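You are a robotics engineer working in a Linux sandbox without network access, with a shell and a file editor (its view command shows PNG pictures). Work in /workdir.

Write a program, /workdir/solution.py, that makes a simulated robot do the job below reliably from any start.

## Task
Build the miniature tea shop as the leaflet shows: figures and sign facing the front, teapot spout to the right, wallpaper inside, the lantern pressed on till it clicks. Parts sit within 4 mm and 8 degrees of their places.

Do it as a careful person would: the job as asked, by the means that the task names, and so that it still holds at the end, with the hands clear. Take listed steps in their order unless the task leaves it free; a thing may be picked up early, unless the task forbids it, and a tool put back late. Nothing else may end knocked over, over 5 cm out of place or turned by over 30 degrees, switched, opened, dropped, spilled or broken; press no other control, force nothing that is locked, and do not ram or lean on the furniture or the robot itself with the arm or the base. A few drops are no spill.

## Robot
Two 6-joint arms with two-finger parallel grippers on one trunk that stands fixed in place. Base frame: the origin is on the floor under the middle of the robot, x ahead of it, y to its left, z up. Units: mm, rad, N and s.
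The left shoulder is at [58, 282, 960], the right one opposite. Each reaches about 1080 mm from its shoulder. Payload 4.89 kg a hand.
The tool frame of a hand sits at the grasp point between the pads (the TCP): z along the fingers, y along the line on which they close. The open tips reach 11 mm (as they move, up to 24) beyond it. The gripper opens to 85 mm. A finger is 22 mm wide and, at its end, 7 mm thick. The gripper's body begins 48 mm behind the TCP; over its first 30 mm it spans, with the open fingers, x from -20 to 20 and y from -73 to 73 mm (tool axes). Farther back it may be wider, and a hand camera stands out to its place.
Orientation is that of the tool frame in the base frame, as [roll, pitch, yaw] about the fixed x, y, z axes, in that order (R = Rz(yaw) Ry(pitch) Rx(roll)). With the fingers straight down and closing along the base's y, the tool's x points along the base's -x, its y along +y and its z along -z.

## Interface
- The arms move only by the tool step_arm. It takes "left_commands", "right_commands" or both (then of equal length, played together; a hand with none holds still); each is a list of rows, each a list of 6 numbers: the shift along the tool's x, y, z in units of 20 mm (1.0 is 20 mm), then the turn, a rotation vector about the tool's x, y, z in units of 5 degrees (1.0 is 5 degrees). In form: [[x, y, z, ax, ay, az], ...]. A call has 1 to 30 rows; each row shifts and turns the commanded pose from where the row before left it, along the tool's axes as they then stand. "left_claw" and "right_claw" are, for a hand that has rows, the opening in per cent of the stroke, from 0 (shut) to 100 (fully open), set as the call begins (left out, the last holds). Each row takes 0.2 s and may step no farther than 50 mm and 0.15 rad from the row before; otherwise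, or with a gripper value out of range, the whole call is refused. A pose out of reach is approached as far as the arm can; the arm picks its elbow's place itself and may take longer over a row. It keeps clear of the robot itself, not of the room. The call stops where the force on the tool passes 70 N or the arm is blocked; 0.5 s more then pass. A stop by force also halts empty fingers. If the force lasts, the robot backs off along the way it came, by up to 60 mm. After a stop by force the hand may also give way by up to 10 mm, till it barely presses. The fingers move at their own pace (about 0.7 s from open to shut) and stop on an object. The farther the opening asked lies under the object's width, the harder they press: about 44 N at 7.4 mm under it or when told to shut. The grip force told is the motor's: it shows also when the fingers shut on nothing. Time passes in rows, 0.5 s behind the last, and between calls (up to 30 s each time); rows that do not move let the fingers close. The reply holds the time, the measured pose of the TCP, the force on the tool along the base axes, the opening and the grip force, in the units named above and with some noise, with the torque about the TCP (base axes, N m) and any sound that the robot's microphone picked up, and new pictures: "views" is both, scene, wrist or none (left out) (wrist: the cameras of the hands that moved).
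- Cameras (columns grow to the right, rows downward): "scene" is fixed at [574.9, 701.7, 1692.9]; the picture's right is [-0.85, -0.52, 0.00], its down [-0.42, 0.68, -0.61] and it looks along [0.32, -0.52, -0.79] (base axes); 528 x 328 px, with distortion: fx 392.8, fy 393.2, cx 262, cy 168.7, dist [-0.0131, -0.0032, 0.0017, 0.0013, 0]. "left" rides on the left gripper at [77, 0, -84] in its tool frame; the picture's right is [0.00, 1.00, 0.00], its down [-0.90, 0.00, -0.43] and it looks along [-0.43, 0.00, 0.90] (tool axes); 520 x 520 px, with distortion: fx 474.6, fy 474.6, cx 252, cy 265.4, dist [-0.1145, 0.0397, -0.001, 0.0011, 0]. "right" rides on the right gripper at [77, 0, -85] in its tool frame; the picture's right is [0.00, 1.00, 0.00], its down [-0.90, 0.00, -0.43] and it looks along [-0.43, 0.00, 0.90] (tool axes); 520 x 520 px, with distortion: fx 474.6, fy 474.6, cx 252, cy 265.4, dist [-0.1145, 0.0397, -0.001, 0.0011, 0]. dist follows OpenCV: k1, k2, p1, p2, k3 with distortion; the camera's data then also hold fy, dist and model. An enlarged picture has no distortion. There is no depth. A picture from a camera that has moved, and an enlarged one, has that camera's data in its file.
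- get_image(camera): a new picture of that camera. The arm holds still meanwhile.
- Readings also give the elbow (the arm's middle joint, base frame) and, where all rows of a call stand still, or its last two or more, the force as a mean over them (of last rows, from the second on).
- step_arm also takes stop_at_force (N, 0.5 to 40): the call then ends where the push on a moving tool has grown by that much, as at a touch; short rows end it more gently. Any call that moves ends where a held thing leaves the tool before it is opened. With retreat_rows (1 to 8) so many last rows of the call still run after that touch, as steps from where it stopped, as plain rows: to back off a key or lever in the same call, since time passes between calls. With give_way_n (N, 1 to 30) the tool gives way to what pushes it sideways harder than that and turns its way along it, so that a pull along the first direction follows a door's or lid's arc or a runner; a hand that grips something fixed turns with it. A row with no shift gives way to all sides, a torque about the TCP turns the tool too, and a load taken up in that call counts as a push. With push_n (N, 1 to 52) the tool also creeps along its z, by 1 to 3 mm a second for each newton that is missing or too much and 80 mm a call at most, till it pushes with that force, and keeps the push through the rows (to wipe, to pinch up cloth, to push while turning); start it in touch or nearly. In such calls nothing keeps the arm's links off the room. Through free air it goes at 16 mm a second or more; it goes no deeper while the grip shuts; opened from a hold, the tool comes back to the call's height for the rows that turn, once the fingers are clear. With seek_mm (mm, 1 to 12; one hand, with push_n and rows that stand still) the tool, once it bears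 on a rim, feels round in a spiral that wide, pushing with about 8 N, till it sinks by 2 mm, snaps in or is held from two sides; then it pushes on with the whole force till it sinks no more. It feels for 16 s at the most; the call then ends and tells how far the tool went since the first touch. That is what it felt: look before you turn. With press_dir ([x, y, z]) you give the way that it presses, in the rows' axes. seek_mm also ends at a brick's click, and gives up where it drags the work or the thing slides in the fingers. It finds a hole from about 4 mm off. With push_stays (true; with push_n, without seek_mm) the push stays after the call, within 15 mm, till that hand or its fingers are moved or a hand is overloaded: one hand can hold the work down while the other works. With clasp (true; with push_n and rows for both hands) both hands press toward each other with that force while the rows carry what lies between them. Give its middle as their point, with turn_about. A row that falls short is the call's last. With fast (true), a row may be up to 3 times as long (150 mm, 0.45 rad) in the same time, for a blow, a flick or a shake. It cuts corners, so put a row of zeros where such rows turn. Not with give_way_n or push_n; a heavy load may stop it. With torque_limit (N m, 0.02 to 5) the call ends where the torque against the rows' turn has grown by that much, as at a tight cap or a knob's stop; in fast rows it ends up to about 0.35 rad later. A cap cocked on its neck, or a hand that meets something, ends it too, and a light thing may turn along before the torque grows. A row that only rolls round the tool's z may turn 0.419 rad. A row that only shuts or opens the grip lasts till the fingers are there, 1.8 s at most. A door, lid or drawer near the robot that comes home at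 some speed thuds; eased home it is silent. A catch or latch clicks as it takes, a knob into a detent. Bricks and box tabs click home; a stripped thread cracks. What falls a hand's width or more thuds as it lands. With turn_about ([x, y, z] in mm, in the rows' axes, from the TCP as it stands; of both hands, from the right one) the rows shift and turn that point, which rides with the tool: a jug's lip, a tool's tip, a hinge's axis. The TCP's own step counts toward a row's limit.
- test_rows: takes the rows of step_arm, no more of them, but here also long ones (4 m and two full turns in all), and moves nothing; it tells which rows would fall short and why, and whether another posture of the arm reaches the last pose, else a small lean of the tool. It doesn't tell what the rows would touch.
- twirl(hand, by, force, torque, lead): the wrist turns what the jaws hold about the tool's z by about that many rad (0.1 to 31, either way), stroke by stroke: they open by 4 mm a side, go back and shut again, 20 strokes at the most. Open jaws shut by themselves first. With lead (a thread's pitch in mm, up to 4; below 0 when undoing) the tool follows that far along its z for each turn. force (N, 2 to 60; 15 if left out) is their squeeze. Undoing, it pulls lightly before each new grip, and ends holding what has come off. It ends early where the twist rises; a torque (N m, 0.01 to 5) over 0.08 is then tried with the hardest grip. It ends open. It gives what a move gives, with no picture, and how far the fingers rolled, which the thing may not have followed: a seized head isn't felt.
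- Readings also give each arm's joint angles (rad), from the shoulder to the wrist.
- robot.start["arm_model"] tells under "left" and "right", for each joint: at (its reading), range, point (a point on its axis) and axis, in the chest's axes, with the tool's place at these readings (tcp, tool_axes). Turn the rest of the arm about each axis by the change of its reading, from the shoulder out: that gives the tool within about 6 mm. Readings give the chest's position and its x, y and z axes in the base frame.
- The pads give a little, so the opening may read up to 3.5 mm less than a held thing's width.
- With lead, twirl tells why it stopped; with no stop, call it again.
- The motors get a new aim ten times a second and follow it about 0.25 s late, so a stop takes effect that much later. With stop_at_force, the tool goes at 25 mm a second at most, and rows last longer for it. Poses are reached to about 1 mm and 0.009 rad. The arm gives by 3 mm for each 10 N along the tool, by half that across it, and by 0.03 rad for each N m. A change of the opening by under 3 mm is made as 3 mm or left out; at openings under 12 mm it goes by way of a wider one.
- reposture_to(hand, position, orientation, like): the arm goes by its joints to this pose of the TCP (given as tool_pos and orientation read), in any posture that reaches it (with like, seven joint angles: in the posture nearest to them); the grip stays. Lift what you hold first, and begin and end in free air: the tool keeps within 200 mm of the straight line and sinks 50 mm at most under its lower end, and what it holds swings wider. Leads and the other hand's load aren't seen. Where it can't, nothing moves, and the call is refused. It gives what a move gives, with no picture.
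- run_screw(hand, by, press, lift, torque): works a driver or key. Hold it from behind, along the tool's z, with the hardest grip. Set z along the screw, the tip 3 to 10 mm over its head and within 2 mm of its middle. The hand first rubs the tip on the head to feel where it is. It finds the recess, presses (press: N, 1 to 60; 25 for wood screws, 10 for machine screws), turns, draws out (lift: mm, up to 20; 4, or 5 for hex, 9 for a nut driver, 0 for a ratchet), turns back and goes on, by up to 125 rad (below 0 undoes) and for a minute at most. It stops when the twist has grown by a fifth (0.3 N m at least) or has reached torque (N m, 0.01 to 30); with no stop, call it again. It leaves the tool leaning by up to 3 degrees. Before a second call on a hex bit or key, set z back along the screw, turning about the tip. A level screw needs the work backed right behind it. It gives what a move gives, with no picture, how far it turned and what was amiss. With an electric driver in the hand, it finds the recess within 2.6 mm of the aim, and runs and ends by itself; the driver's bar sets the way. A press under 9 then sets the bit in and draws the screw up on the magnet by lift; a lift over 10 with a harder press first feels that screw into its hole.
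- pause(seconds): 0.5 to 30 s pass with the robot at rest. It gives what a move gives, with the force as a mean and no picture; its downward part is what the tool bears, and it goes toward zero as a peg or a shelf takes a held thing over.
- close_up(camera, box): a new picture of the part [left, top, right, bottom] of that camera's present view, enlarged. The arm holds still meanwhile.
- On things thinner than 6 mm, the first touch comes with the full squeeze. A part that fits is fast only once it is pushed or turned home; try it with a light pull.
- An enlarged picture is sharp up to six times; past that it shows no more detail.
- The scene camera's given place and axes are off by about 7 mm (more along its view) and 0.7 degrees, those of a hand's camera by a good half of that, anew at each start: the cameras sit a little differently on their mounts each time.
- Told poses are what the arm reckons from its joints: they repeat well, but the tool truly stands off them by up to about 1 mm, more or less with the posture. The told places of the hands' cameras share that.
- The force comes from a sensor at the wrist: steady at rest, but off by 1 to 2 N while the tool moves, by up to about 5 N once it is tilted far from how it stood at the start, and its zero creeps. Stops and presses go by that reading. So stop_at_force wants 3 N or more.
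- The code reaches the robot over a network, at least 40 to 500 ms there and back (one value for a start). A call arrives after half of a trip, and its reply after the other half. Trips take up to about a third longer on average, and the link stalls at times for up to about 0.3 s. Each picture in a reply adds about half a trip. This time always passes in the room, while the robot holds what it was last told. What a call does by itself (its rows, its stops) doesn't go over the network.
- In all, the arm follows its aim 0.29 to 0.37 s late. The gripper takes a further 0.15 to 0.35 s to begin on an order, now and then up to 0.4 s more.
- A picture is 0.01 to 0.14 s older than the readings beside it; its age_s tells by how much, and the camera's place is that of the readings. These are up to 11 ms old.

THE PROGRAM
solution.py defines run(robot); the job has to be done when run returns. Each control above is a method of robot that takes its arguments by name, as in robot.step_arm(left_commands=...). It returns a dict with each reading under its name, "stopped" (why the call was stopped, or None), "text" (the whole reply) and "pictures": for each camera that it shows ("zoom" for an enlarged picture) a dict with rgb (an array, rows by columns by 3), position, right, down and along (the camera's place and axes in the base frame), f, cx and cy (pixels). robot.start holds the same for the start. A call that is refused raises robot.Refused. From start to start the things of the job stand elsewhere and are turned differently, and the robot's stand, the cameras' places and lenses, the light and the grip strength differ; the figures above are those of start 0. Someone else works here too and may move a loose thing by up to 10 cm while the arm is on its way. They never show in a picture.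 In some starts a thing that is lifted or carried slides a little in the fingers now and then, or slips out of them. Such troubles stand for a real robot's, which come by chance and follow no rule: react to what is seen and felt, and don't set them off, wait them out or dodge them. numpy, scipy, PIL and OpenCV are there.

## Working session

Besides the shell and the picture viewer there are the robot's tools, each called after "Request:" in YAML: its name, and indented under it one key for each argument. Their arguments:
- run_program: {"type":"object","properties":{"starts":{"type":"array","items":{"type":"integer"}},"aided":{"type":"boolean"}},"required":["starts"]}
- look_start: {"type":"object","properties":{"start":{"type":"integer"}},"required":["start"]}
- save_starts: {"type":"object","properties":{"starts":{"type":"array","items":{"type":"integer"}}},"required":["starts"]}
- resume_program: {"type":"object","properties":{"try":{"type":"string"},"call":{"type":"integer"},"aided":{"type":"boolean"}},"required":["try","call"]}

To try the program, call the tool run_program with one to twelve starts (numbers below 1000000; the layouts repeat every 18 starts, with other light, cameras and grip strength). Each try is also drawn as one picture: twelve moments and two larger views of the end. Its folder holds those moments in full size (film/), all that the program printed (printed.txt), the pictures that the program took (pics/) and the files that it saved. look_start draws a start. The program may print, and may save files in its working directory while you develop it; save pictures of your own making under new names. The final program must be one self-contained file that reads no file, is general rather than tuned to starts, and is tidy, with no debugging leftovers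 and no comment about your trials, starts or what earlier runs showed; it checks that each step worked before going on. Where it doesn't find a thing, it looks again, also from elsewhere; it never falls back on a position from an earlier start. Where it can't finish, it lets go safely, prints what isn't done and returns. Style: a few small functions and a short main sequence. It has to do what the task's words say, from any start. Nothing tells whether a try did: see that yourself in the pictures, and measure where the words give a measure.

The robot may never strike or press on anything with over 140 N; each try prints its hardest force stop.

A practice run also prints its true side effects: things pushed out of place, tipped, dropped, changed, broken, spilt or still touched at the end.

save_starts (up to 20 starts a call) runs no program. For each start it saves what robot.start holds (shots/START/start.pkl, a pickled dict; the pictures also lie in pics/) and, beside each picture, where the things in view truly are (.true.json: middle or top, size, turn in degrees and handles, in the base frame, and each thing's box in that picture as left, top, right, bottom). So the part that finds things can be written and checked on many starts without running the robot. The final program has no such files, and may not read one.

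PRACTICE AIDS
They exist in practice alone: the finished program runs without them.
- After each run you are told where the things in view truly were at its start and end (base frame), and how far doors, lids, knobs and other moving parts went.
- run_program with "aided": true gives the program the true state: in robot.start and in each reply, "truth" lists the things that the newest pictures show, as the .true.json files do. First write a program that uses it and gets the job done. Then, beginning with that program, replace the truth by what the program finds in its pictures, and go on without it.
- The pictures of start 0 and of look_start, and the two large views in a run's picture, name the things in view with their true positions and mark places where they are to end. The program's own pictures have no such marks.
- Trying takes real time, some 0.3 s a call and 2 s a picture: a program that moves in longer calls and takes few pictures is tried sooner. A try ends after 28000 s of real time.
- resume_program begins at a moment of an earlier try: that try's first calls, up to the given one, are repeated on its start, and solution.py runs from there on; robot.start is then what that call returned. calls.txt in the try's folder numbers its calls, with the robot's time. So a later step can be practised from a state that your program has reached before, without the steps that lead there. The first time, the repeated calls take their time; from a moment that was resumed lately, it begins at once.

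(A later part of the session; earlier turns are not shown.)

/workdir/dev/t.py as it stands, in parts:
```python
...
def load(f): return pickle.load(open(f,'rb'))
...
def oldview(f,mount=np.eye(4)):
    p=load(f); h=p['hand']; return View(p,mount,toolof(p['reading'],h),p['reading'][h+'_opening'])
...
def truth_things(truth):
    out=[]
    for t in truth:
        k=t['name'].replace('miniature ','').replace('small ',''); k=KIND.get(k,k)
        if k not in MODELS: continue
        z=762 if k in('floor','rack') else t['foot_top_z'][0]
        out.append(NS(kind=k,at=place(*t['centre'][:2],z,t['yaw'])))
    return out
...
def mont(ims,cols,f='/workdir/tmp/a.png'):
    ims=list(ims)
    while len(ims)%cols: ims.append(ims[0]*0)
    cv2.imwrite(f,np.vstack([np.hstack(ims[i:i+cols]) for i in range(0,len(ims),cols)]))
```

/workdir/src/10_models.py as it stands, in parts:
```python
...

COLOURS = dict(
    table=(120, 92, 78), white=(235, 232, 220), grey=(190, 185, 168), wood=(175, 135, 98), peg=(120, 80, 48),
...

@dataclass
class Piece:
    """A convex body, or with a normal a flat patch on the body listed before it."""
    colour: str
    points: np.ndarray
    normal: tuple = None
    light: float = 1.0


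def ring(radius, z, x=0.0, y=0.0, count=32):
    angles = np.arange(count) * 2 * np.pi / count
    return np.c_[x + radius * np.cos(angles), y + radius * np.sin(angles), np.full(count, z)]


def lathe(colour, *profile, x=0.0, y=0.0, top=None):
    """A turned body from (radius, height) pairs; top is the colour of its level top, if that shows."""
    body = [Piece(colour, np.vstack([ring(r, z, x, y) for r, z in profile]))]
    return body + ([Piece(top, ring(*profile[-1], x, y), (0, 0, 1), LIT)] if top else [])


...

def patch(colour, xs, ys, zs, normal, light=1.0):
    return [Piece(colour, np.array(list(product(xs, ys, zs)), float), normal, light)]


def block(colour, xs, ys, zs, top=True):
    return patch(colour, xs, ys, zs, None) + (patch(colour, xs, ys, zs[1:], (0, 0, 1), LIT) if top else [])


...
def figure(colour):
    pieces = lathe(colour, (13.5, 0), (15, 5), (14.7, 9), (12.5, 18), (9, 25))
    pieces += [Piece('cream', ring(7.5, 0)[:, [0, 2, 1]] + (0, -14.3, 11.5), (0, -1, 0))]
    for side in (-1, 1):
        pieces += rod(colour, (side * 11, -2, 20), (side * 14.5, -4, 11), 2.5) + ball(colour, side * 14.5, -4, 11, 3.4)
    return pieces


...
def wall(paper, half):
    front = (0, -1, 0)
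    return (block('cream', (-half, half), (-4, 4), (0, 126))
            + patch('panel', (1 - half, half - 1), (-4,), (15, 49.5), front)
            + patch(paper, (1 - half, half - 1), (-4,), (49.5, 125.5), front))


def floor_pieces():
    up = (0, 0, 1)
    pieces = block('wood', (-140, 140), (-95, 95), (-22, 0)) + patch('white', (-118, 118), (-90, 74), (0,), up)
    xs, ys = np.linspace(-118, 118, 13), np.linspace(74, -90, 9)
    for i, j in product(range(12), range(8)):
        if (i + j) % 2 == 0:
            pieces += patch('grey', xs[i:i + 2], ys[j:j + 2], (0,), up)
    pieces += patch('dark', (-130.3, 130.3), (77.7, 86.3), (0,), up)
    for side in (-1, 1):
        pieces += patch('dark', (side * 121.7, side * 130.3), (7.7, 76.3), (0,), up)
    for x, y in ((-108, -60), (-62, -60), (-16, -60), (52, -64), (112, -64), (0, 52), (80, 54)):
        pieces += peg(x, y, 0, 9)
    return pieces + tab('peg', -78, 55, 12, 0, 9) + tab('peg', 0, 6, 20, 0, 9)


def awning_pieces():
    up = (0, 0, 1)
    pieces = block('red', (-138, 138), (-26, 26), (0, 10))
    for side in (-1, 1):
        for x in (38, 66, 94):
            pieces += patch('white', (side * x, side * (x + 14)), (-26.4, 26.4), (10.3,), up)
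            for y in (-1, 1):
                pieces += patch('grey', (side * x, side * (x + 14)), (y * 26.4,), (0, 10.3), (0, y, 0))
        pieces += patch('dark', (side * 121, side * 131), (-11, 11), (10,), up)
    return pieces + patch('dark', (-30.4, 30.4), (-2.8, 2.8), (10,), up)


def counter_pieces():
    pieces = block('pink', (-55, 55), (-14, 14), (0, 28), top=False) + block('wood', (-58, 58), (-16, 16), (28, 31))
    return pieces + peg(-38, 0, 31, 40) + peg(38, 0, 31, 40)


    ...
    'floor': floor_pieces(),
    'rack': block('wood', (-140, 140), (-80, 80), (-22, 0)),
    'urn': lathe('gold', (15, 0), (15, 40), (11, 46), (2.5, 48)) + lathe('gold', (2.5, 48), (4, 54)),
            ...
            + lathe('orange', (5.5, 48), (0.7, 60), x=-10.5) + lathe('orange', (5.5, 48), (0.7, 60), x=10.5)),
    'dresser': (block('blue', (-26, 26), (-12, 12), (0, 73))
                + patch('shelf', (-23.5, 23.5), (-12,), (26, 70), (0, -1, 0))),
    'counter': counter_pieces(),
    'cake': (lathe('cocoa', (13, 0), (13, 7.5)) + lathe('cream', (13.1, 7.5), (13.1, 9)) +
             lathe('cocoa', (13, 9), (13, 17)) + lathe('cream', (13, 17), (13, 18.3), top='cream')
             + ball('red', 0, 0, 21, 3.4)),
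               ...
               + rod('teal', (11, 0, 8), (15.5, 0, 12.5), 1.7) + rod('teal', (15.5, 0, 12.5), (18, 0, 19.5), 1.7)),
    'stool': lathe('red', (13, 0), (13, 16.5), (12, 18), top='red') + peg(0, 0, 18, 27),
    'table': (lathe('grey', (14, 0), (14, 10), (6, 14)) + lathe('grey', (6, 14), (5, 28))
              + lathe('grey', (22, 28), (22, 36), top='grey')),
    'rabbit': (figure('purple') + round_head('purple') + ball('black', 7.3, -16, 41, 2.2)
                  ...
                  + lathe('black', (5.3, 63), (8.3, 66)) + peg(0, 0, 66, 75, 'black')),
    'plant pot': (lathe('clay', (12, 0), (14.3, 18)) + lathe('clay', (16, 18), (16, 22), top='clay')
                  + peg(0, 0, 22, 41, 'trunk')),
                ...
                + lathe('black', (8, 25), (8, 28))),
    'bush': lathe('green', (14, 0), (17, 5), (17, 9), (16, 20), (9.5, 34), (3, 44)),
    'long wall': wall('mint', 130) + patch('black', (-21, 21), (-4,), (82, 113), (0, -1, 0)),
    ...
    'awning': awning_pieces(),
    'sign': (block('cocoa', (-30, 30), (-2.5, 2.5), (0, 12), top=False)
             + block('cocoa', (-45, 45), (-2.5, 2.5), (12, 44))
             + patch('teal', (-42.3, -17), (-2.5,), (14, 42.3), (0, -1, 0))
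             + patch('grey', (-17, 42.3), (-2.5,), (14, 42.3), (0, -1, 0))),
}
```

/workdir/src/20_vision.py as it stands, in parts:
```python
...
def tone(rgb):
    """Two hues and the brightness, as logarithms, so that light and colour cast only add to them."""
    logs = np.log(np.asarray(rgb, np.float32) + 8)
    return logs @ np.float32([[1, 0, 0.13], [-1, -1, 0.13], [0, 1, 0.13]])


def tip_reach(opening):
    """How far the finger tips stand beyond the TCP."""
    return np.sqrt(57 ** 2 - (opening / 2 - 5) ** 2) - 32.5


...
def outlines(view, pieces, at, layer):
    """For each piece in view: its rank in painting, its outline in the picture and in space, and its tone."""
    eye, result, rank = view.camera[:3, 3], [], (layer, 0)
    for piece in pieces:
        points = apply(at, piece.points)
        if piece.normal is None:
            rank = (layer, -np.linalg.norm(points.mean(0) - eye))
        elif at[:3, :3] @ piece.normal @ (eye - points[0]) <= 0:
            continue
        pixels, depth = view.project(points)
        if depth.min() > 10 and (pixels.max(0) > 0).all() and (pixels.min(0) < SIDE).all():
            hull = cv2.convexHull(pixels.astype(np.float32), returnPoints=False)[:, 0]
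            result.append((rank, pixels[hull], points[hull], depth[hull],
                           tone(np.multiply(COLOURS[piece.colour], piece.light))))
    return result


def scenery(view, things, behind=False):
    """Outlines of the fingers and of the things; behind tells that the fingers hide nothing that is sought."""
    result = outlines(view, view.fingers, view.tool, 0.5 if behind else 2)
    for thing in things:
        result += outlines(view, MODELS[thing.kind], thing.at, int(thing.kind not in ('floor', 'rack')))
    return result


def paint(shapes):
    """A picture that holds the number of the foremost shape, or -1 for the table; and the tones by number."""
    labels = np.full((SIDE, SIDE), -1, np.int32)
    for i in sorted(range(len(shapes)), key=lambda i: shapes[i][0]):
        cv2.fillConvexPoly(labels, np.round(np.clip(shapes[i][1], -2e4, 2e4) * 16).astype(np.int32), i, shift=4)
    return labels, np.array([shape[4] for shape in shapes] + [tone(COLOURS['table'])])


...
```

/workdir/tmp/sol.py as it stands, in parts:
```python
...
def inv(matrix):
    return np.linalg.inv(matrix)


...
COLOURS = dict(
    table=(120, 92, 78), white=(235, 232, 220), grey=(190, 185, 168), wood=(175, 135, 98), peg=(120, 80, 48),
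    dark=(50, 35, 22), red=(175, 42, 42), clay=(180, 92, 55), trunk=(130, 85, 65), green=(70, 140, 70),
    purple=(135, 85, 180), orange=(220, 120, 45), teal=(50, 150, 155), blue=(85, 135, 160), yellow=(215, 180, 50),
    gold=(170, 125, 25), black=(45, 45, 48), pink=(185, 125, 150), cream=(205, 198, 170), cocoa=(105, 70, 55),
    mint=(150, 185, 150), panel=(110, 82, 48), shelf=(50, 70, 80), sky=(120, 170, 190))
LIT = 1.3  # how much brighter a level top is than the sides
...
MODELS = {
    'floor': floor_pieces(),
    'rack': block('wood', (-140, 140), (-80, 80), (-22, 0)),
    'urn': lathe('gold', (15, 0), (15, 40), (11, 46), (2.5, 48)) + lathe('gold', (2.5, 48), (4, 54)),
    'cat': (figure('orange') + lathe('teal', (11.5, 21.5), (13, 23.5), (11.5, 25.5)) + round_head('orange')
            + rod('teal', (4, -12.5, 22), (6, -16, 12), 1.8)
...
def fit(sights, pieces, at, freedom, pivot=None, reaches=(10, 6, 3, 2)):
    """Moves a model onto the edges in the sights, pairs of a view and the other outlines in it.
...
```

```bash
cd /workdir; cat dev/lib1.py; cat dev/e1.py; cat dev/geo.py; cat dev/mont.py
```

```text
import numpy as np, cv2, pickle, time
from scipy.spatial.transform import Rotation as Rot

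def rz(a): return Rot.from_euler('z', a, degrees=True).as_matrix()
def axes(yaw, pitch): return Rot.from_euler('yz', [180-pitch, yaw], degrees=True).as_matrix()
def wrap(a): return (a+180) % 360-180

def ik(hand, p, R):
    s = 1.0 if hand == 'left' else -1.0
    M = np.diag([1, s, 1])
    p = M @ (np.asarray(p, float) - [60, 420*s, 960]); R = M @ R @ np.diag([1, s, 1])
    z = R[:, 2]; W = p - 242*z
    rad = np.hypot(W[0], W[1])
    az = np.arctan2(W[1], W[0]) + np.arcsin(min(1, 134/rad))
    u = np.array([np.cos(az), np.sin(az), 0]); v = np.array([-np.sin(az), np.cos(az), 0])
    a = np.cross(z, v); sn = np.linalg.norm(a); a /= sn
    P = W - 100*a
    r, h = P @ u, P[2]; d = np.hypot(r, h)
    q3 = np.arccos(np.clip((d*d-425**2-392**2)/(2*425*392), -1, 1))
    q1 = np.arctan2(r, h) - np.arctan2(392*np.sin(q3), 425+392*np.cos(q3))
    q4 = q1+q3-np.arctan2(-a[2], a @ u)
    q5 = np.arctan2(sn, -z @ v)
    q6 = np.arctan2(-a @ R[:, 1], -a @ R[:, 0])
    return np.array([-az, q1, q3, q4, q5, q6]), 817-d

def ok(hand, pose):
    q, m = ik(hand, pose[:3], axes(*pose[3:]))
    return m > 10 and abs(q[5]) < 2.98 and q[2] < 2.7 and 0.35 < q[4] < 2.8

def unwrap(hand, pose):
    s = 1 if hand == 'left' else -1
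    q, _ = ik(hand, pose[:3], axes(*pose[3:]))
    guess = s*np.degrees(q[5]-q[0])
    return np.r_[pose[:3], guess+wrap(pose[3]-guess), pose[4]]

def line(a, b, step):
    d = b-a; n = max(1, int(np.ceil(max(np.linalg.norm(d[:3])/step, np.hypot(*d[3:])/7.5))))
    return [a+d*i/n for i in range(1, n+1)]

def route(hand, a, b, step):
    base = np.array([60, 420 if hand == 'left' else -420])
    for k in (0, 50, 100, 160, 230):
        via = [np.r_[p[:2]-(p[:2]-base)*k/np.linalg.norm(p[:2]-base), max(a[2], b[2]), p[3:]] for p in (a, b)] if k else []
        pts = [a]+via+[b]
        path = [w for p, q in zip(pts, pts[1:]) for w in line(p, q, step)]
        if all(ok(hand, w) for w in path): return path
    print('NO ROUTE', hand, a, b); return []

class Arm:
    def __init__(s, robot, name):
        s.robot, s.name, s.r = robot, name, robot.start
        s.p, s.R = s.measured(); s.pose = np.r_[s.p, 0, 0]
    def measured(s):
        return np.array(s.r[s.name+'_tool_pos'], float), Rot.from_euler('xyz', s.r[s.name+'_orientation']).as_matrix()
    def rows(s, rows, claw=None, **kw):
        kw[s.name+'_commands'] = rows
        if claw is not None: kw[s.name+'_claw'] = claw
        s.r = s.robot.step_arm(**kw); return s.r
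    def go(s, pose, claw=None, step=40., quiet=False, **kw):
        pose = np.array(pose, float)
        if len(pose) == 3: pose = np.r_[pose, s.pose[3:]]
        pose = unwrap(s.name, pose); path = route(s.name, s.pose, pose, step); n = len(path)
        if not n: return
        rows = []
        for w in path:
            R = axes(*w[3:])
            rows.append([float(v) for v in np.r_[s.R.T@(w[:3]-s.p)/20, Rot.from_matrix(s.R.T@R).as_rotvec(degrees=True)/5]])
            s.p, s.R = w[:3], R
        for i in range(0, n, 30):
            r = s.rows(rows[i:i+30], claw, **kw)
            if r['stopped']: break
        p1, R1 = s.measured()
        if not quiet or r['stopped'] or np.linalg.norm(p1-pose[:3]) > 3:
            if np.linalg.norm(p1-pose[:3]) > 3 and not r['stopped']: print(r['text'][-400:])
            print('go', s.name, pose.round(1), 'err', (p1-pose[:3]).round(1), Rot.from_matrix(R1@s.R.T).as_rotvec(degrees=True).round(2), r['stopped'], 't', r['time_s'], 'F', r[s.name+'_force'], 'open', r[s.name+'_opening'])
        s.pose = pose
        if r['stopped']:
            s.p = p1; s.pose = np.r_[p1, pose[3:]]
        return r
    def save(s, r, name):
        for c, p in r['pictures'].items():
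            pickle.dump(dict(p, truth=r.get('truth'), hand=s.name, reading={k: v for k, v in s.r.items() if k not in ('pictures', 'arm_model')}), open(f'{name}.pkl', 'wb'))
            return p
    def shot(s, name): return s.save(s.robot.get_image(camera=s.name), name)
    def zoom(s, box, name): return s.save(s.robot.close_up(camera=s.name, box=[float(v) for v in box]), name)

def project(pic, P):
    P = np.atleast_2d(np.asarray(P, float)) - pic['position']
    z = P @ pic['along']; x = P @ pic['right']/z; y = P @ pic['down']/z
    if 'dist' in pic:
        k1, k2, p1, p2, k3 = pic['dist']; r2 = x*x+y*y
        g = 1+k1*r2+k2*r2*r2+k3*r2**3
        x, y = x*g+2*p1*x*y+p2*(r2+2*x*x), y*g+p1*(r2+2*y*y)+2*p2*x*y
    return np.c_[pic['f']*x+pic['cx'], pic.get('fy', pic['f'])*y+pic['cy']]

def view(target, dist, yaw, pitch):
    R = axes(yaw, pitch)
    return np.r_[np.array(target, float) - R @ (np.array([-0.43, 0, 0.903])*dist + [77, 0, -84.5]), yaw, pitch]

def zoom_at(arm, pic, P, half, name):
    u, v = project(pic, P)[0]
    u = float(np.clip(u, half, 520-half)); v = float(np.clip(v, half, 520-half))
    return arm.zoom([u-half, v-half, u+half, v+half], name)

def run(robot):
    L, R = Arm(robot, 'left'), Arm(robot, 'right')
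    T = {t['name']: t for t in robot.start['truth']}
    F = np.array(T['miniature shop floor']['centre']); F[2] = 762
    L.go([600, 500, 1080, 0, 0], quiet=True)
    R.go([700, -400, 1100, 0, 0], quiet=True)
    for i, (y, yaw) in enumerate([(-390, 162), (-130, 180)]):
        R.go(view([860, y, 740], 540, yaw, -25), quiet=True); R.shot(f's{i}')
    for i, (d, yaw, pitch) in enumerate([(340, 190, -25), (300, 30, 15), (300, 90, 15)]):
        v = view(F, d, yaw, pitch)
        if ok('right', v): R.go(v, quiet=True); R.shot(f'fr{i}')
    R.go(view([1170, -150, 880], 560, 0, 35), quiet=True)
    R.zoom([40, 60, 480, 400], 'leaf')
    R.go([600, -500, 1080, 0, 0], quiet=True)
    for i, (y, yaw) in enumerate([(450, -162), (170, -180)]):
        L.go(view([860, y, 740], 540, yaw, -25), quiet=True); L.shot(f's{i+2}')
    for i, (d, yaw, pitch) in enumerate([(340, -190, -25), (300, -25, 15), (300, -90, 15)]):
        v = view(F, d, yaw, pitch)
        if ok('left', v): L.go(v, quiet=True); L.shot(f'fl{i}')
    W = np.array(T['long miniature wall']['centre']) - [60, 0, 20]
    L.go(view(W, 420, 0, 25), quiet=True); L.shot('rack')
    if abs(F[0]-897) < 1 and abs(F[1]-149) < 1:
        R.go([750, -100, 1000, 45, 0], claw=60, quiet=True)
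        L.go(view([750, -100, 1060], 420, -45, 64.5), quiet=True); L.shot('g0')
        R.go([750, -100, 1000, 135, 0], claw=60, quiet=True); L.shot('g1')
        R.go([750, -100, 1000, 135, 0], claw=30, quiet=True); R.rows([[0]*6]*3); L.shot('g2')
        print(R.r['right_opening'])
        for c in (0, 15, 30, 45, 60, 80, 100):
            R.rows([[0]*6]*3, claw=c); R.shot(f'f{c}'); print(c, R.r['right_opening'])
import sys; sys.path.insert(0,'dev')
from lib1 import *
def load(f): return pickle.load(open(f,'rb'))
def rays(pic, uv):
    uv=np.atleast_2d(np.asarray(uv,float))
    K=np.array([[pic['f'],0,pic['cx']],[0,pic.get('fy',pic['f']),pic['cy']],[0,0,1]])
    xy=cv2.undistortPointsIter(uv[:,None],K,np.array(pic.get('dist',[0]*5),float),None,None,(3,50,1e-9))[:,0]
    d=xy[:,:1]*pic['right']+xy[:,1:]*pic['down']+pic['along']
    return d/np.linalg.norm(d,axis=1,keepdims=True)
def on_plane(pic, uv, z):
    d=rays(pic,uv); return pic['position']+d*((z-pic['position'][2])/d[:,2])[:,None]
def ortho(pic, origin, ex, ey, xr, yr, s):
    xs=np.arange(xr[0],xr[1],1/s); ys=np.arange(yr[1],yr[0],-1/s)
    X,Y=np.meshgrid(xs,ys)
    P=np.asarray(origin,float)+X[...,None]*np.asarray(ex)+Y[...,None]*np.asarray(ey)
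    uv=project(pic,P.reshape(-1,3)).reshape(*X.shape,2).astype(np.float32)
    return cv2.remap(pic['rgb'],uv[...,0],uv[...,1],cv2.INTER_CUBIC)
def grid(im, xr, yr, s, step=10):
    im=np.ascontiguousarray(im[...,::-1])
    for x in range(int(np.ceil(xr[0]/step))*step,int(xr[1]),step):
        u=int(round((x-xr[0])*s)); cv2.line(im,(u,0),(u,8),(0,255,255),1); cv2.putText(im,str(x),(u-10,20),0,0.35,(0,255,255),1)
        for y in range(int(np.ceil(yr[0]/step))*step,int(yr[1]),step):
            v=int(round((yr[1]-y)*s)); cv2.drawMarker(im,(u,v),(255,0,0),cv2.MARKER_CROSS,3)
    for y in range(int(np.ceil(yr[0]/step))*step,int(yr[1]),step):
        v=int(round((yr[1]-y)*s)); cv2.putText(im,str(y),(0,v+4),0,0.35,(0,255,255),1)
    return im
def frame(yaw):
    a=np.radians(yaw); return np.array([np.cos(a),np.sin(a),0]),np.array([-np.sin(a),np.cos(a),0])
from scipy.optimize import least_squares
def fixed(pic, c):
    """picture with camera corrected by c = shift(3) in camera axes, rotvec(3)"""
    A=np.c_[pic['right'],pic['down'],pic['along']]
    B=A@Rot.from_rotvec(c[3:6]).as_matrix()
    return dict(pic,position=pic['position']+A@c[:3],right=B[:,0],down=B[:,1],along=B[:,2])
def corners(pic, F, cell=(236/12,164/8), cy=-8, z=762, reach=7):
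    ex,ey=frame(F[2]); s=3
    g=ortho(pic,[F[0],F[1],z],ex,ey,(-130,130),(-100,90),s).astype(np.float32).mean(2)
    n=6*s; t=np.sign(np.arange(-n,n+1)); T=np.outer(t,t).astype(np.float32); T=cv2.GaussianBlur(T,(0,0),1.5)
    C=cv2.matchTemplate(g,T,cv2.TM_CCOEFF_NORMED)
    ij=[];uv=[]
    for i in range(-5,6):
        for j in range(-3,4):
            u=int(round((i*cell[0]+130)*s))-n; v=int(round((90-(j*cell[1]+cy))*s))-n; r=reach*s
            if v-r<0 or u-r<0: continue
            w=C[v-r:v+r+1,u-r:u+r+1]*(-1)**(i+j)*SG
            a,b=np.unravel_index(w.argmax(),w.shape)
            if w[a,b]<.9 or not(0<a<w.shape[0]-1 and 0<b<w.shape[1]-1): continue
            da=.5*(w[a-1,b]-w[a+1,b])/(w[a-1,b]-2*w[a,b]+w[a+1,b]); db=.5*(w[a,b-1]-w[a,b+1])/(w[a,b-1]-2*w[a,b]+w[a,b+1])
            X=(u-r+b+db+n)/s-130; Y=90-(v-r+a+da+n)/s
            ij.append((i,j)); uv.append(project(pic,np.array([F[0],F[1],z])+X*ex+Y*ey)[0])
    return np.array(ij),np.array(uv)
SG=1
import sys, pickle, cv2, numpy as np
# usage: mont.py out cols scale files...   (pkl pictures are turned upright)
out, cols, sc = sys.argv[1], int(sys.argv[2]), float(sys.argv[3])
ims=[]
for f in sys.argv[4:]:
    if f.endswith('.pkl'): im=pickle.load(open(f,'rb'))['rgb'][::-1,::-1,::-1]
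    else: im=cv2.imread(f)
    im=cv2.resize(np.ascontiguousarray(im),None,fx=sc,fy=sc,interpolation=cv2.INTER_AREA if sc<1 else cv2.INTER_CUBIC)
    cv2.putText(im,f.split('/')[-1][:-4],(3,12),0,0.45,(0,255,255),1)
    ims.append(im)
H=max(i.shape[0] for i in ims); W=max(i.shape[1] for i in ims)
ims=[cv2.copyMakeBorder(i,0,H-i.shape[0],0,W-i.shape[1],0) for i in ims]
while len(ims)%cols: ims.append(np.zeros_like(ims[0]))
cv2.imwrite(out,np.vstack([np.hstack(ims[i:i+cols]) for i in range(0,len(ims),cols)]))
```

View /workdir/start0/pics/000_scene.png

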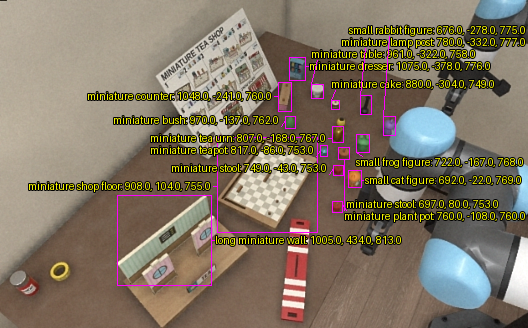

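```bash
cd /workdir; python dev/mont.py tmp/a.png 2 1.4 runs/009_start19/s0.pkl runs/009_start19/s1.pkl runs/009_start19/s2.pkl runs/009_start19/s3.pkl; ls runs/009_start19 runs/011_start22 shots/0 shots/0/pics; python - <<'E'
import pickle
s=pickle.load(open('/workdir/shots/0/start.pkl','rb'))
print(s.keys())
import json,glob
f=sorted(glob.glob('/workdir/shots/0/**/*scene*.true.json',recursive=True))[0]
print(json.load(open(f))[:2] if isinstance(json.load(open(f)),list) else str(json.load(open(f)))[:800])
E
```

```text
runs/009_start19:
calls.txt
film
film.png
fl0.pkl
fl1.pkl
fl2.pkl
fr1.pkl
fr2.pkl
leaf.pkl
leaf0.pkl
pics
printed.txt
rack.pkl
s0.pkl
s1.pkl
s2.pkl
s3.pkl
solution.py

runs/011_start22:
calls.txt
film
film.png
fl1.pkl
fl2.pkl
fr0.pkl
fr1.pkl
fr2.pkl
leaf.pkl
pics
printed.txt
rack.pkl
s0.pkl
s1.pkl
s2.pkl
s3.pkl
solution.py

shots/0:
pics
start.pkl

shots/0/pics:
000_left.json
000_left.png
000_left.true.json
000_right.json
000_right.png
000_right.true.json
000_scene.json
000_scene.png
000_scene.true.json
dict_keys(['stopped', 'text', 'time_s', 'left_tool_pos', 'left_orientation', 'left_force', 'left_wrist_torque', 'left_opening', 'left_gripper_force', 'left_joint angles', 'left_elbow', 'right_tool_pos', 'right_orientation', 'right_force', 'right_wrist_torque', 'right_opening', 'right_gripper_force', 'right_joint angles', 'right_elbow', 'chest position', 'chest axes', 'pictures', 'arm_model'])
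{'time_s': 0.0, 'things': [{'name': 'miniature shop floor', 'centre': [908.0, 104.0, 755.0], 'size': [280.0, 190.0, 31.0], 'yaw': -88.0, 'tilt': 0, 'foot_top_z': [740.0, 771.0], 'box': [217, 137, 317, 232]}, {'name': 'miniature dresser', 'centre': [1075.0, -378.0, 776.0], 'size': [52.0, 24.0, 73.0], 'yaw': -174.0, 'tilt': 0, 'foot_top_z': [740.0, 813.0], 'box': [289, 57, 305, 80]}, {'name': 'miniature counter', 'centre': [1048.0, -241.0, 760.0], 'size': [116.0, 32.0, 40.0], 'yaw': 111.0, 'tilt': 0, 'foot_top_z': [740.0, 780.0], 'box': [278, 82, 291, 111]}, {'name': 'miniature tea urn', 'centre': [807.0, -168.0, 767.0], 'size': [30.0, 30.0, 54.0], 'yaw': 126.0, 'tilt': 0, 'foot_top_z': [740.0, 794.0], 'box': [332, 126, 343, 142]}, {'name': 'miniature teapot', 'centre': [817.0, -86.0, 753.0]
```

View /workdir/tmp/a.png

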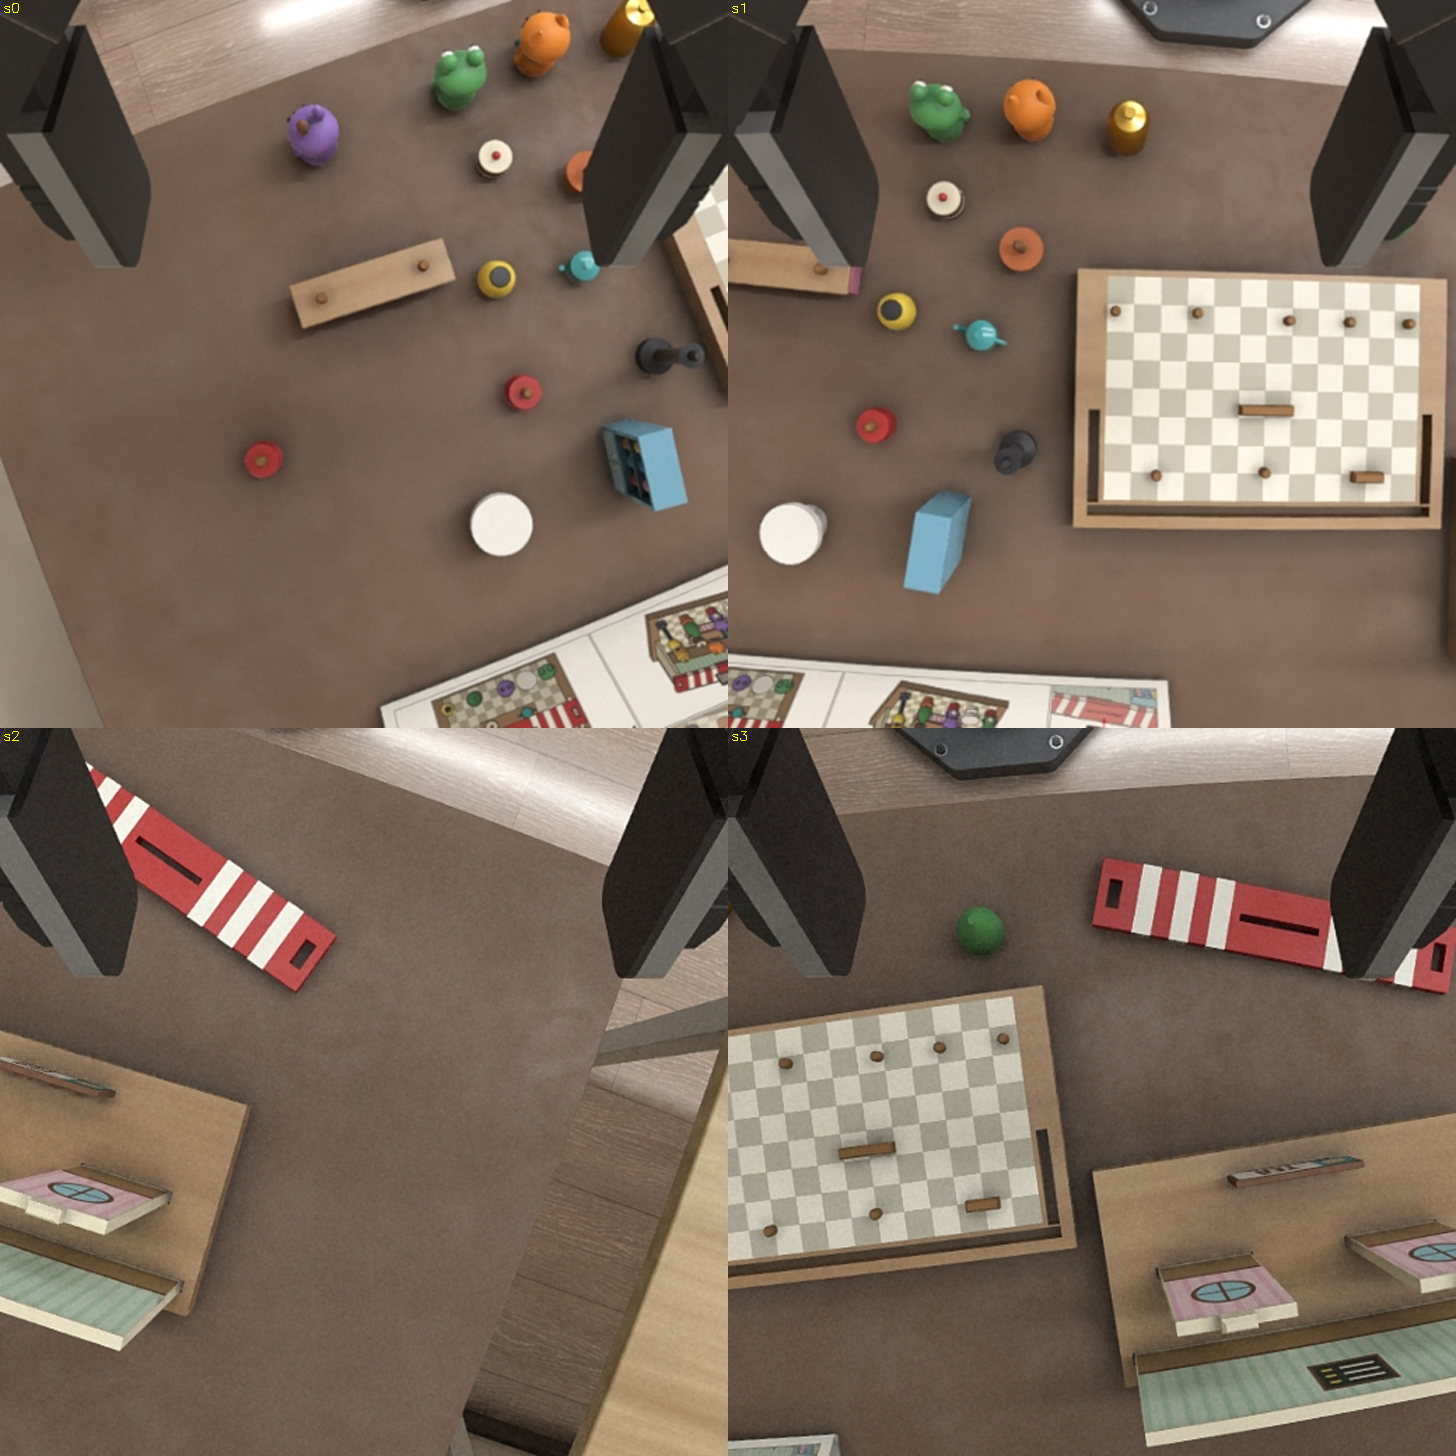

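```bash
cd /workdir; python - <<'E'
import pickle,cv2,numpy as np
ims=[pickle.load(open(f'shots/{i}/start.pkl','rb'))['pictures']['scene']['rgb'][40:,60:420,::-1] for i in range(18)]
ims=[cv2.resize(i,None,fx=.85,fy=.85,interpolation=cv2.INTER_AREA) for i in ims]
for i,im in enumerate(ims): cv2.putText(im,str(i),(3,15),0,.6,(0,255,255),2)
cv2.imwrite('tmp/a.png',np.vstack([np.hstack(ims[i:i+5]+[ims[0]*0]*(5-len(ims[i:i+5]))) for i in range(0,18,5)]))
E
```

```text
(no output)
```

View /workdir/tmp/a.png

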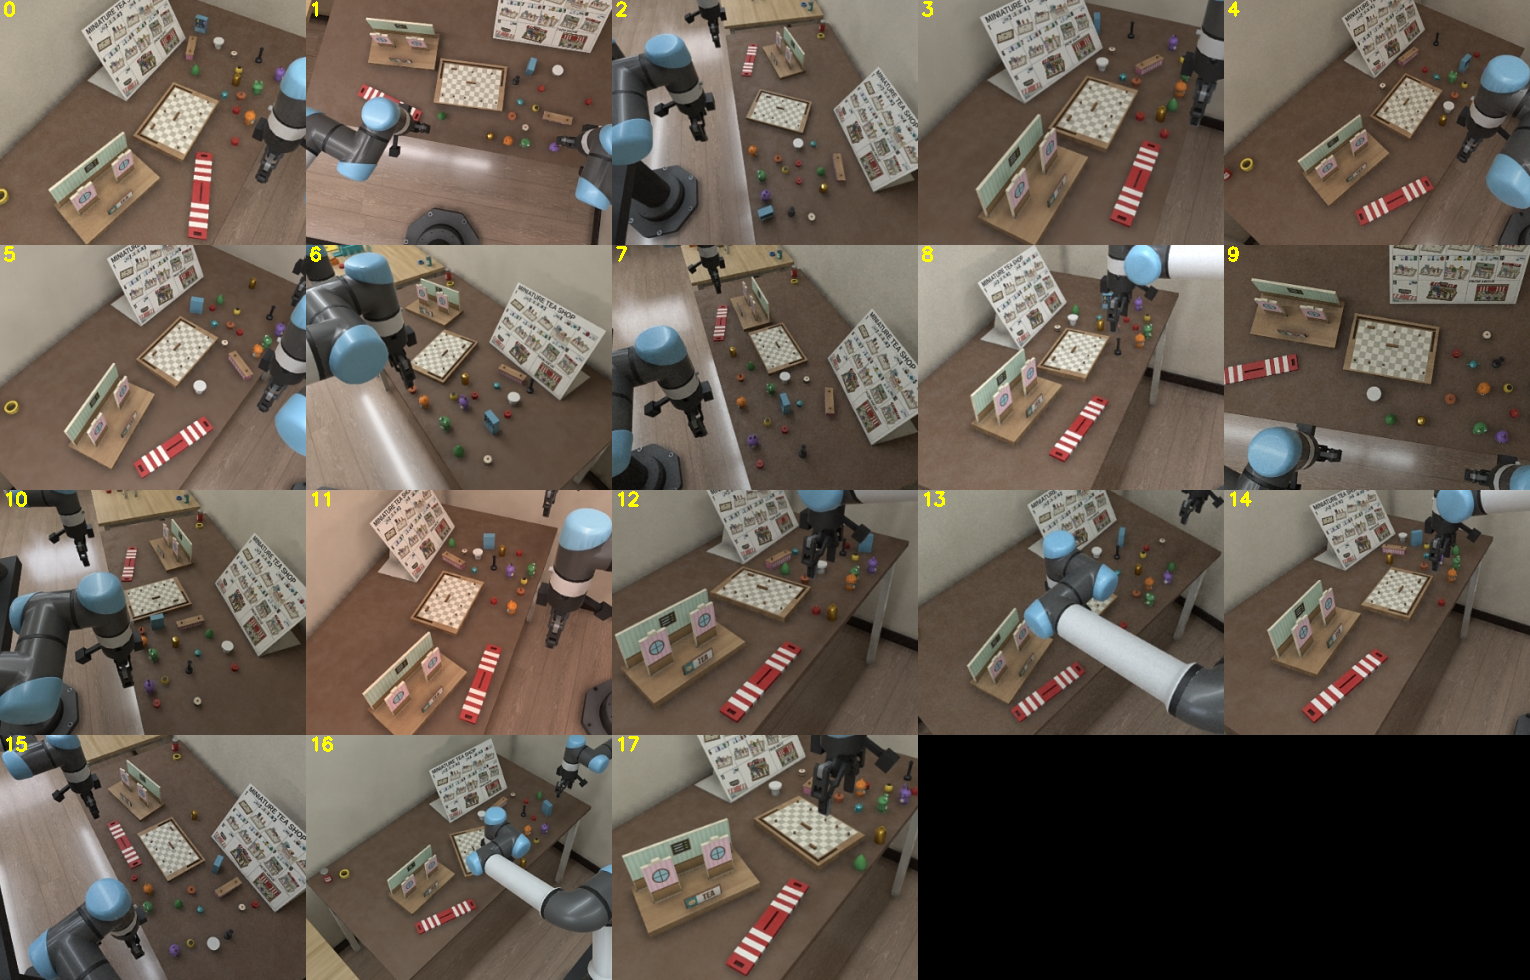

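```bash
cd /workdir/dev; cat > t2.py <<'E'
from t import *
from collections import defaultdict
D=sorted(glob.glob('/workdir/runs/011_start*'))+['/workdir/runs/009_start19','/workdir/runs/009_start20']
acc=defaultdict(list)
def outl(view,t):
    res=[]
    for p in MODELS[t.kind]:
        pass
for d in D:
    vs=[oldview(d+f'/s{i}.pkl') for i in (0,1)]
    tab=np.median(np.vstack([v.tones[v.shown][::7] for v in vs]),0)
    print(d[-7:],tab,np.median(np.vstack([v.rgb[v.shown][::7] for v in vs]),0))
    for i,v in enumerate(vs):
        things=truth_things(load(d+f'/s{i}.pkl')['truth'])
        for t in things:
            oth=scenery(v,[o for o in things if o is not t]) if t.kind!='floor' else scenery(v,[])
            t.at,t.sh,t.n=fit([(v,oth)],MODELS[t.kind],t.at,[10,10,0,0,0,10])
        for t in things:
            if t.sh<.6 or t.n<15: continue
            own=outlines(v,MODELS[t.kind],t.at,1 if t.kind!='floor' else 0); oth=scenery(v,[o for o in things if o is not t])
            lab,tn=paint(own+oth); lab[~v.shown]=-2
            inner=(cv2.erode(lab.astype(np.float32),np.ones((3,3)))==cv2.dilate(lab.astype(np.float32),np.ones((3,3))))
            names={}
            for c in COLOURS:
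                for l in (1,LIT): names[tuple(tone(np.multiply(COLOURS[c],l)).round(4))]=c+('^' if l>1 else '')
            g=defaultdict(list)
            for k in range(len(own)):
                m=(lab==k)&inner
                if m.sum(): g[names[tuple(tn[k].round(4))]].append(v.tones[m]-tab)
            for c,x in g.items():
                x=np.vstack(x)
                if len(x)>5: acc[t.kind,c].append(np.r_[np.median(x,0),x.std(0)])
M=np.linalg.inv(np.float32([[1,0,.13],[-1,-1,.13],[0,1,.13]]))
T=tone(COLOURS['table'])
for k in sorted(acc):
    a=np.array(acc[k]); m=np.median(a,0); rgb=np.exp((m[:3]+T)@M)-8
    print(k,len(a),m[:3],'sd',a[:,:3].std(0),'in',m[3:],(rgb/(LIT if '^' in k[1] else 1)).round().astype(int),COLOURS[k[1].strip('^')])
E
python t2.py
```

```text
start21 [ 0.16 -0.15  1.8 ] [109.34  92.22  77.88]
start22 [ 0.17 -0.16  1.8 ] [109.59  91.84  77.12]
start23 [ 0.12 -0.11  1.79] [103.25  90.48  79.12]
start24 [ 0.17 -0.15  1.79] [108.56  90.2   76.21]
start25 [ 0.15 -0.15  1.78] [103.43  87.75  73.84]
start26 [ 0.15 -0.15  1.81] [112.71  96.2   80.67]
start28 [ 0.16 -0.16  1.84] [122.61 103.3   86.74]
start29 [ 0.15 -0.13  1.85] [125.42 106.09  91.28]
start19 [ 0.18 -0.16  1.82] [118.38  96.62  80.28]
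start20 [ 0.17 -0.16  1.83] [121.17 101.66  84.88]
('bush', 'green') 15 [-0.6  -0.38 -0.1 ] sd [0.02 0.02 0.05] in [0.07 0.05 0.09] [68 99 55] (70, 140, 70)
('cake', 'cocoa') 5 [ 0.04 -0.06 -0.19] sd [0.02 0.02 0.05] in [0.02 0.02 0.04] [74 53 41] (105, 70, 55)
('cake', 'cream^') 16 [-0.12  0.02  0.28] sd [0.01 0.01 0.03] in [0.01 0.01 0.03] [179 156 137] (205, 198, 170)
('cake', 'red') 15 [0.43 0.03 0.03] sd [0.06 0.01 0.03] in [0.11 0.02 0.05] [174  85  74] (175, 42, 42)
('cat', 'black') 3 [ 0.23 -0.34 -0.01] sd [0.02 0.   0.04] in [0.03 0.08 0.04] [155  93  54] (45, 45, 48)
('cat', 'orange') 14 [ 0.33 -0.6   0.02] sd [0.01 0.01 0.05] in [0.05 0.12 0.1 ] [200 108  47] (220, 120, 45)
('cat', 'teal') 1 [-0.13 -0.   -0.15] sd [0. 0. 0.] in [0.12 0.06 0.04] [71 63 53] (50, 150, 155)
('counter', 'peg') 15 [ 0.12 -0.22 -0.01] sd [0.01 0.02 0.03] in [0.02 0.03 0.04] [137  93  61] (120, 80, 48)
('counter', 'pink') 11 [0.05 0.15 0.04] sd [0.09 0.05 0.1 ] in [0.09 0.04 0.04] [132  96  96] (185, 125, 150)
('counter', 'wood^') 16 [ 0.02 -0.11  0.15] sd [0.01 0.03 0.03] in [0.02 0.02 0.03] [144 109  83] (175, 135, 98)
('dresser', 'blue') 17 [-0.38  0.22 -0.02] sd [0.07 0.05 0.06] in [0.06 0.03 0.04] [79 92 98] (85, 135, 160)
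('dresser', 'blue^') 18 [-0.48  0.25  0.17] sd [0.02 0.01 0.02] in [0.03 0.01 0.01] [ 97 123 136] (85, 135, 160)
('dresser', 'shelf') 7 [-0.43  0.19 -0.19] sd [0.03 0.04 0.1 ] in [0.12 0.04 0.05] [47 58 61] (50, 70, 80)
('floor', 'dark') 9 [ 0.01 -0.06 -0.11] sd [0.04 0.07 0.1 ] in [0.03 0.06 0.09] [92 70 55] (50, 35, 22)
('floor', 'grey') 9 [-0.14  0.05  0.28] sd [0.   0.   0.02] in [0.02 0.02 0.03] [229 205 186] (190, 185, 168)
('floor', 'peg') 8 [ 0.07 -0.15  0.06] sd [0.01 0.01 0.02] in [0.05 0.06 0.07] [158 113  81] (120, 80, 48)
('floor', 'white') 9 [-0.16  0.09  0.34] sd [0.01 0.02 0.02] in [0.01 0.01 0.02] [262 239 225] (235, 232, 220)
('floor', 'wood') 7 [ 0.07 -0.11 -0.2 ] sd [0.01 0.04 0.03] in [0.02 0.03 0.03] [75 53 39] (175, 135, 98)
('floor', 'wood^') 10 [-0.01 -0.05  0.2 ] sd [0.01 0.02 0.02] in [0.02 0.03 0.03] [158 123 100] (175, 135, 98)
('frog', 'black') 1 [-0.33 -0.07 -0.08] sd [0. 0. 0.] in [0.1  0.09 0.08] [77 84 66] (45, 45, 48)
('frog', 'cream') 1 [-0.1  -0.03  0.06] sd [0. 0. 0.] in [0.04 0.03 0.05] [131 112  93] (205, 198, 170)
('frog', 'green') 16 [-0.58 -0.29  0.  ] sd [0.02 0.01 0.03] in [0.09 0.07 0.09] [ 88 127  79] (70, 140, 70)
('frog', 'white') 3 [-0.31 -0.01  0.2 ] sd [0.05 0.05 0.04] in [0.14 0.12 0.08] [166 177 149] (235, 232, 220)
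('lamp post', 'black') 17 [-0.13  0.13 -0.23] sd [0.01 0.01 0.03] in [0.04 0.04 0.09] [55 48 47] (45, 45, 48)
('plant pot', 'clay') 1 [ 0.37 -0.29 -0.47] sd [0. 0. 0.] in [0.07 0.07 0.02] [46 21 11] (180, 92, 55)
('plant pot', 'clay^') 12 [ 0.33 -0.21  0.06] sd [0.01 0.01 0.02] in [0.02 0.02 0.02] [146  79  53] (180, 92, 55)
('plant pot', 'trunk') 11 [ 0.22 -0.14 -0.08] sd [0.02 0.03 0.05] in [0.06 0.05 0.09] [118  71  51] (130, 85, 65)
('rabbit', 'black') 1 [ 0.04  0.33 -0.13] sd [0. 0. 0.] in [0.02 0.11 0.06] [76 55 68] (45, 45, 48)
('rabbit', 'cocoa') 13 [ 0.15  0.06 -0.13] sd [0.01 0.04 0.04] in [0.02 0.12 0.07] [92 59 53] (105, 70, 55)
('rabbit', 'purple') 14 [0.09 0.59 0.04] sd [0.01 0.01 0.03] in [0.03 0.05 0.09] [117  81 129] (135, 85, 180)
('stool', 'peg') 32 [ 0.25 -0.18 -0.03] sd [0.02 0.03 0.03] in [0.08 0.04 0.05] [139  82  56] (120, 80, 48)
('stool', 'red') 30 [ 0.63  0.03 -0.24] sd [0.11 0.03 0.07] in [0.12 0.02 0.04] [97 35 31] (175, 42, 42)
('stool', 'red^') 32 [ 0.67  0.12 -0.02] sd [0.13 0.02 0.06] in [0.04 0.01 0.02] [133  49  48] (175, 42, 42)
('table', 'grey') 5 [-0.1   0.04 -0.05] sd [0.02 0.03 0.09] in [0.02 0.02 0.09] [97 83 74] (190, 185, 168)
('table', 'grey^') 17 [-0.16  0.12  0.33] sd [0.01 0.01 0.02] in [0.   0.   0.01] [190 174 169] (190, 185, 168)
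('teapot', 'teal') 13 [-0.69  0.15  0.08] sd [0.02 0.01 0.02] in [0.12 0.02 0.07] [ 86 138 137] (50, 150, 155)
('urn', 'gold') 11 [ 0.12 -0.61 -0.14] sd [0.02 0.03 0.06] in [0.1  0.22 0.17] [110  73  30] (170, 125, 25)
```

```bash
cd /workdir; python - <<'E'
import re
s=open('src/10_models.py').read()
a=s.index('COLOURS = dict('); b=s.index('@dataclass')
s=s[:a]+'''COLOURS = dict(  # as they show where the table shows as given
    table=(110, 92, 78), white=(235, 234, 224), grey=(208, 204, 186), dim=(105, 98, 88), wood=(182, 153, 120),
    oak=(160, 130, 98), peg=(130, 97, 66), dark=(62, 48, 36), red=(160, 58, 56), maroon=(92, 35, 31),
    clay=(174, 103, 69), rust=(105, 64, 44), green=(78, 125, 76), leaf=(62, 99, 55), purple=(107, 81, 129),
    orange=(184, 108, 47), teal=(78, 138, 137), sky=(116, 160, 177), blue=(72, 94, 101), shelf=(42, 58, 61),
    yellow=(190, 165, 60), gold=(115, 82, 32), black=(50, 48, 47), pink=(140, 108, 112), cream=(214, 203, 178),
    beige=(135, 128, 108), cocoa=(80, 58, 48), mint=(130, 152, 125), panel=(90, 70, 48))


'''+s[b:]
s=s.replace("    normal: tuple = None\n    light: float = 1.0\n","    normal: tuple = None\n")
s=s.replace("(0, 0, 1), LIT)] if top","(0, 0, 1))] if top")
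s=s.replace('''def patch(colour, xs, ys, zs, normal, light=1.0):
    return [Piece(colour, np.array(list(product(xs, ys, zs)), float), normal, light)]''','''def patch(colour, xs, ys, zs, normal):
    return [Piece(colour, np.array(list(product(xs, ys, zs)), float), normal)]''')
s=s.replace('''def block(colour, xs, ys, zs, top=True):
    return patch(colour, xs, ys, zs, None) + (patch(colour, xs, ys, zs[1:], (0, 0, 1), LIT) if top else [])''','''def block(colour, xs, ys, zs, top=None):
    return patch(colour, xs, ys, zs, None) + (patch(top, xs, ys, zs[1:], (0, 0, 1)) if top else [])''')
s=s.replace("[Piece('cream', ring(7.5","[Piece('beige', ring(7.5")
s=s.replace("block('cream', (-half, half), (-4, 4), (0, 126))","block('beige', (-half, half), (-4, 4), (0, 126), 'cream')")
s=s.replace("block('wood', (-140, 140), (-95, 95), (-22, 0)) + patch('white'","block('dark', (-140, 140), (-95, 95), (-22, 0), 'wood')\n    pieces += patch('white'")
s=s.replace("block('red', (-138, 138), (-26, 26), (0, 10))","block('maroon', (-138, 138), (-26, 26), (0, 10), 'red')")
s=s.replace("patch('grey', (side * x","patch('dim', (side * x")
s=s.replace("(0, 28), top=False) + block('wood', (-58, 58), (-16, 16), (28, 31))","(0, 28)) + block('panel', (-58, 58), (-16, 16), (28, 31), 'wood')")
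s=s.replace("block('wood', (-140, 140), (-80, 80), (-22, 0))","block('dark', (-140, 140), (-80, 80), (-22, 0), 'oak')")
s=s.replace("(-12, 12), (0, 73))","(-12, 12), (0, 73), 'sky')")
s=s.replace("lathe('cream', (13.1, 7.5)","lathe('beige', (13.1, 7.5)").replace("lathe('cream', (13, 17)","lathe('beige', (13, 17)")
s=s.replace("lathe('red', (13, 0)","lathe('maroon', (13, 0)")
s=s.replace("lathe('grey', (14, 0), (14, 10), (6, 14)) + lathe('grey', (6, 14), (5, 28))","lathe('dim', (14, 0), (14, 10), (6, 14)) + lathe('dim', (6, 14), (5, 28))").replace("lathe('grey', (22, 28), (22, 36), top='grey')","lathe('dim', (22, 28), (22, 36), top='white')")
s=s.replace("lathe('clay', (12, 0), (14.3, 18)) + lathe('clay', (16, 18)","lathe('rust', (12, 0), (14.3, 18)) + lathe('rust', (16, 18)").replace("'trunk'","'rust'")
s=s.replace("'bush': lathe('green'","'bush': lathe('leaf'")
s=s.replace("(0, 12), top=False)","(0, 12))").replace("block('cocoa', (-45, 45), (-2.5, 2.5), (12, 44))","block('cocoa', (-45, 45), (-2.5, 2.5), (12, 44), 'peg')").replace("patch('grey', (-17, 42.3)","patch('dim', (-17, 42.3)")
open('src/10_models.py','w').write(s)
s=open('src/20_vision.py').read()
s=s.replace(", top=False","").replace("tone(np.multiply(COLOURS[piece.colour], piece.light))","TONES[piece.colour]").replace("tone(COLOURS['table'])","TONES['table']")
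s=s.replace("def tip_reach","TONES = {name: tone(rgb) for name, rgb in COLOURS.items()}\n\n\ndef tip_reach")
open('src/20_vision.py','w').write(s)
E
cd dev; cat > t3.py <<'E'
from t import *
d='/workdir/runs/011_start21/'
ims=[]
for c in (0,30,60,100):
    v=oldview(d+f'f{c}.pkl')
    im=cv2.resize(np.clip(v.rgb*1.6,0,255).astype(np.uint8)[...,::-1],None,fx=1.3,fy=1.3)
    for s in scenery(v,[]): cv2.polylines(im,[np.round(s[1]*1.3).astype(np.int32)],True,(0,255,255),1)
    ims.append(im[::-1,::-1][:480]); print(load(d+f'f{c}.pkl')['reading']['right_opening'],len(scenery(v,[])))
mont(ims,2)
E
python t3.py
```

```text
0.0 6
26.0 6
50.8 6
84.8 6
```

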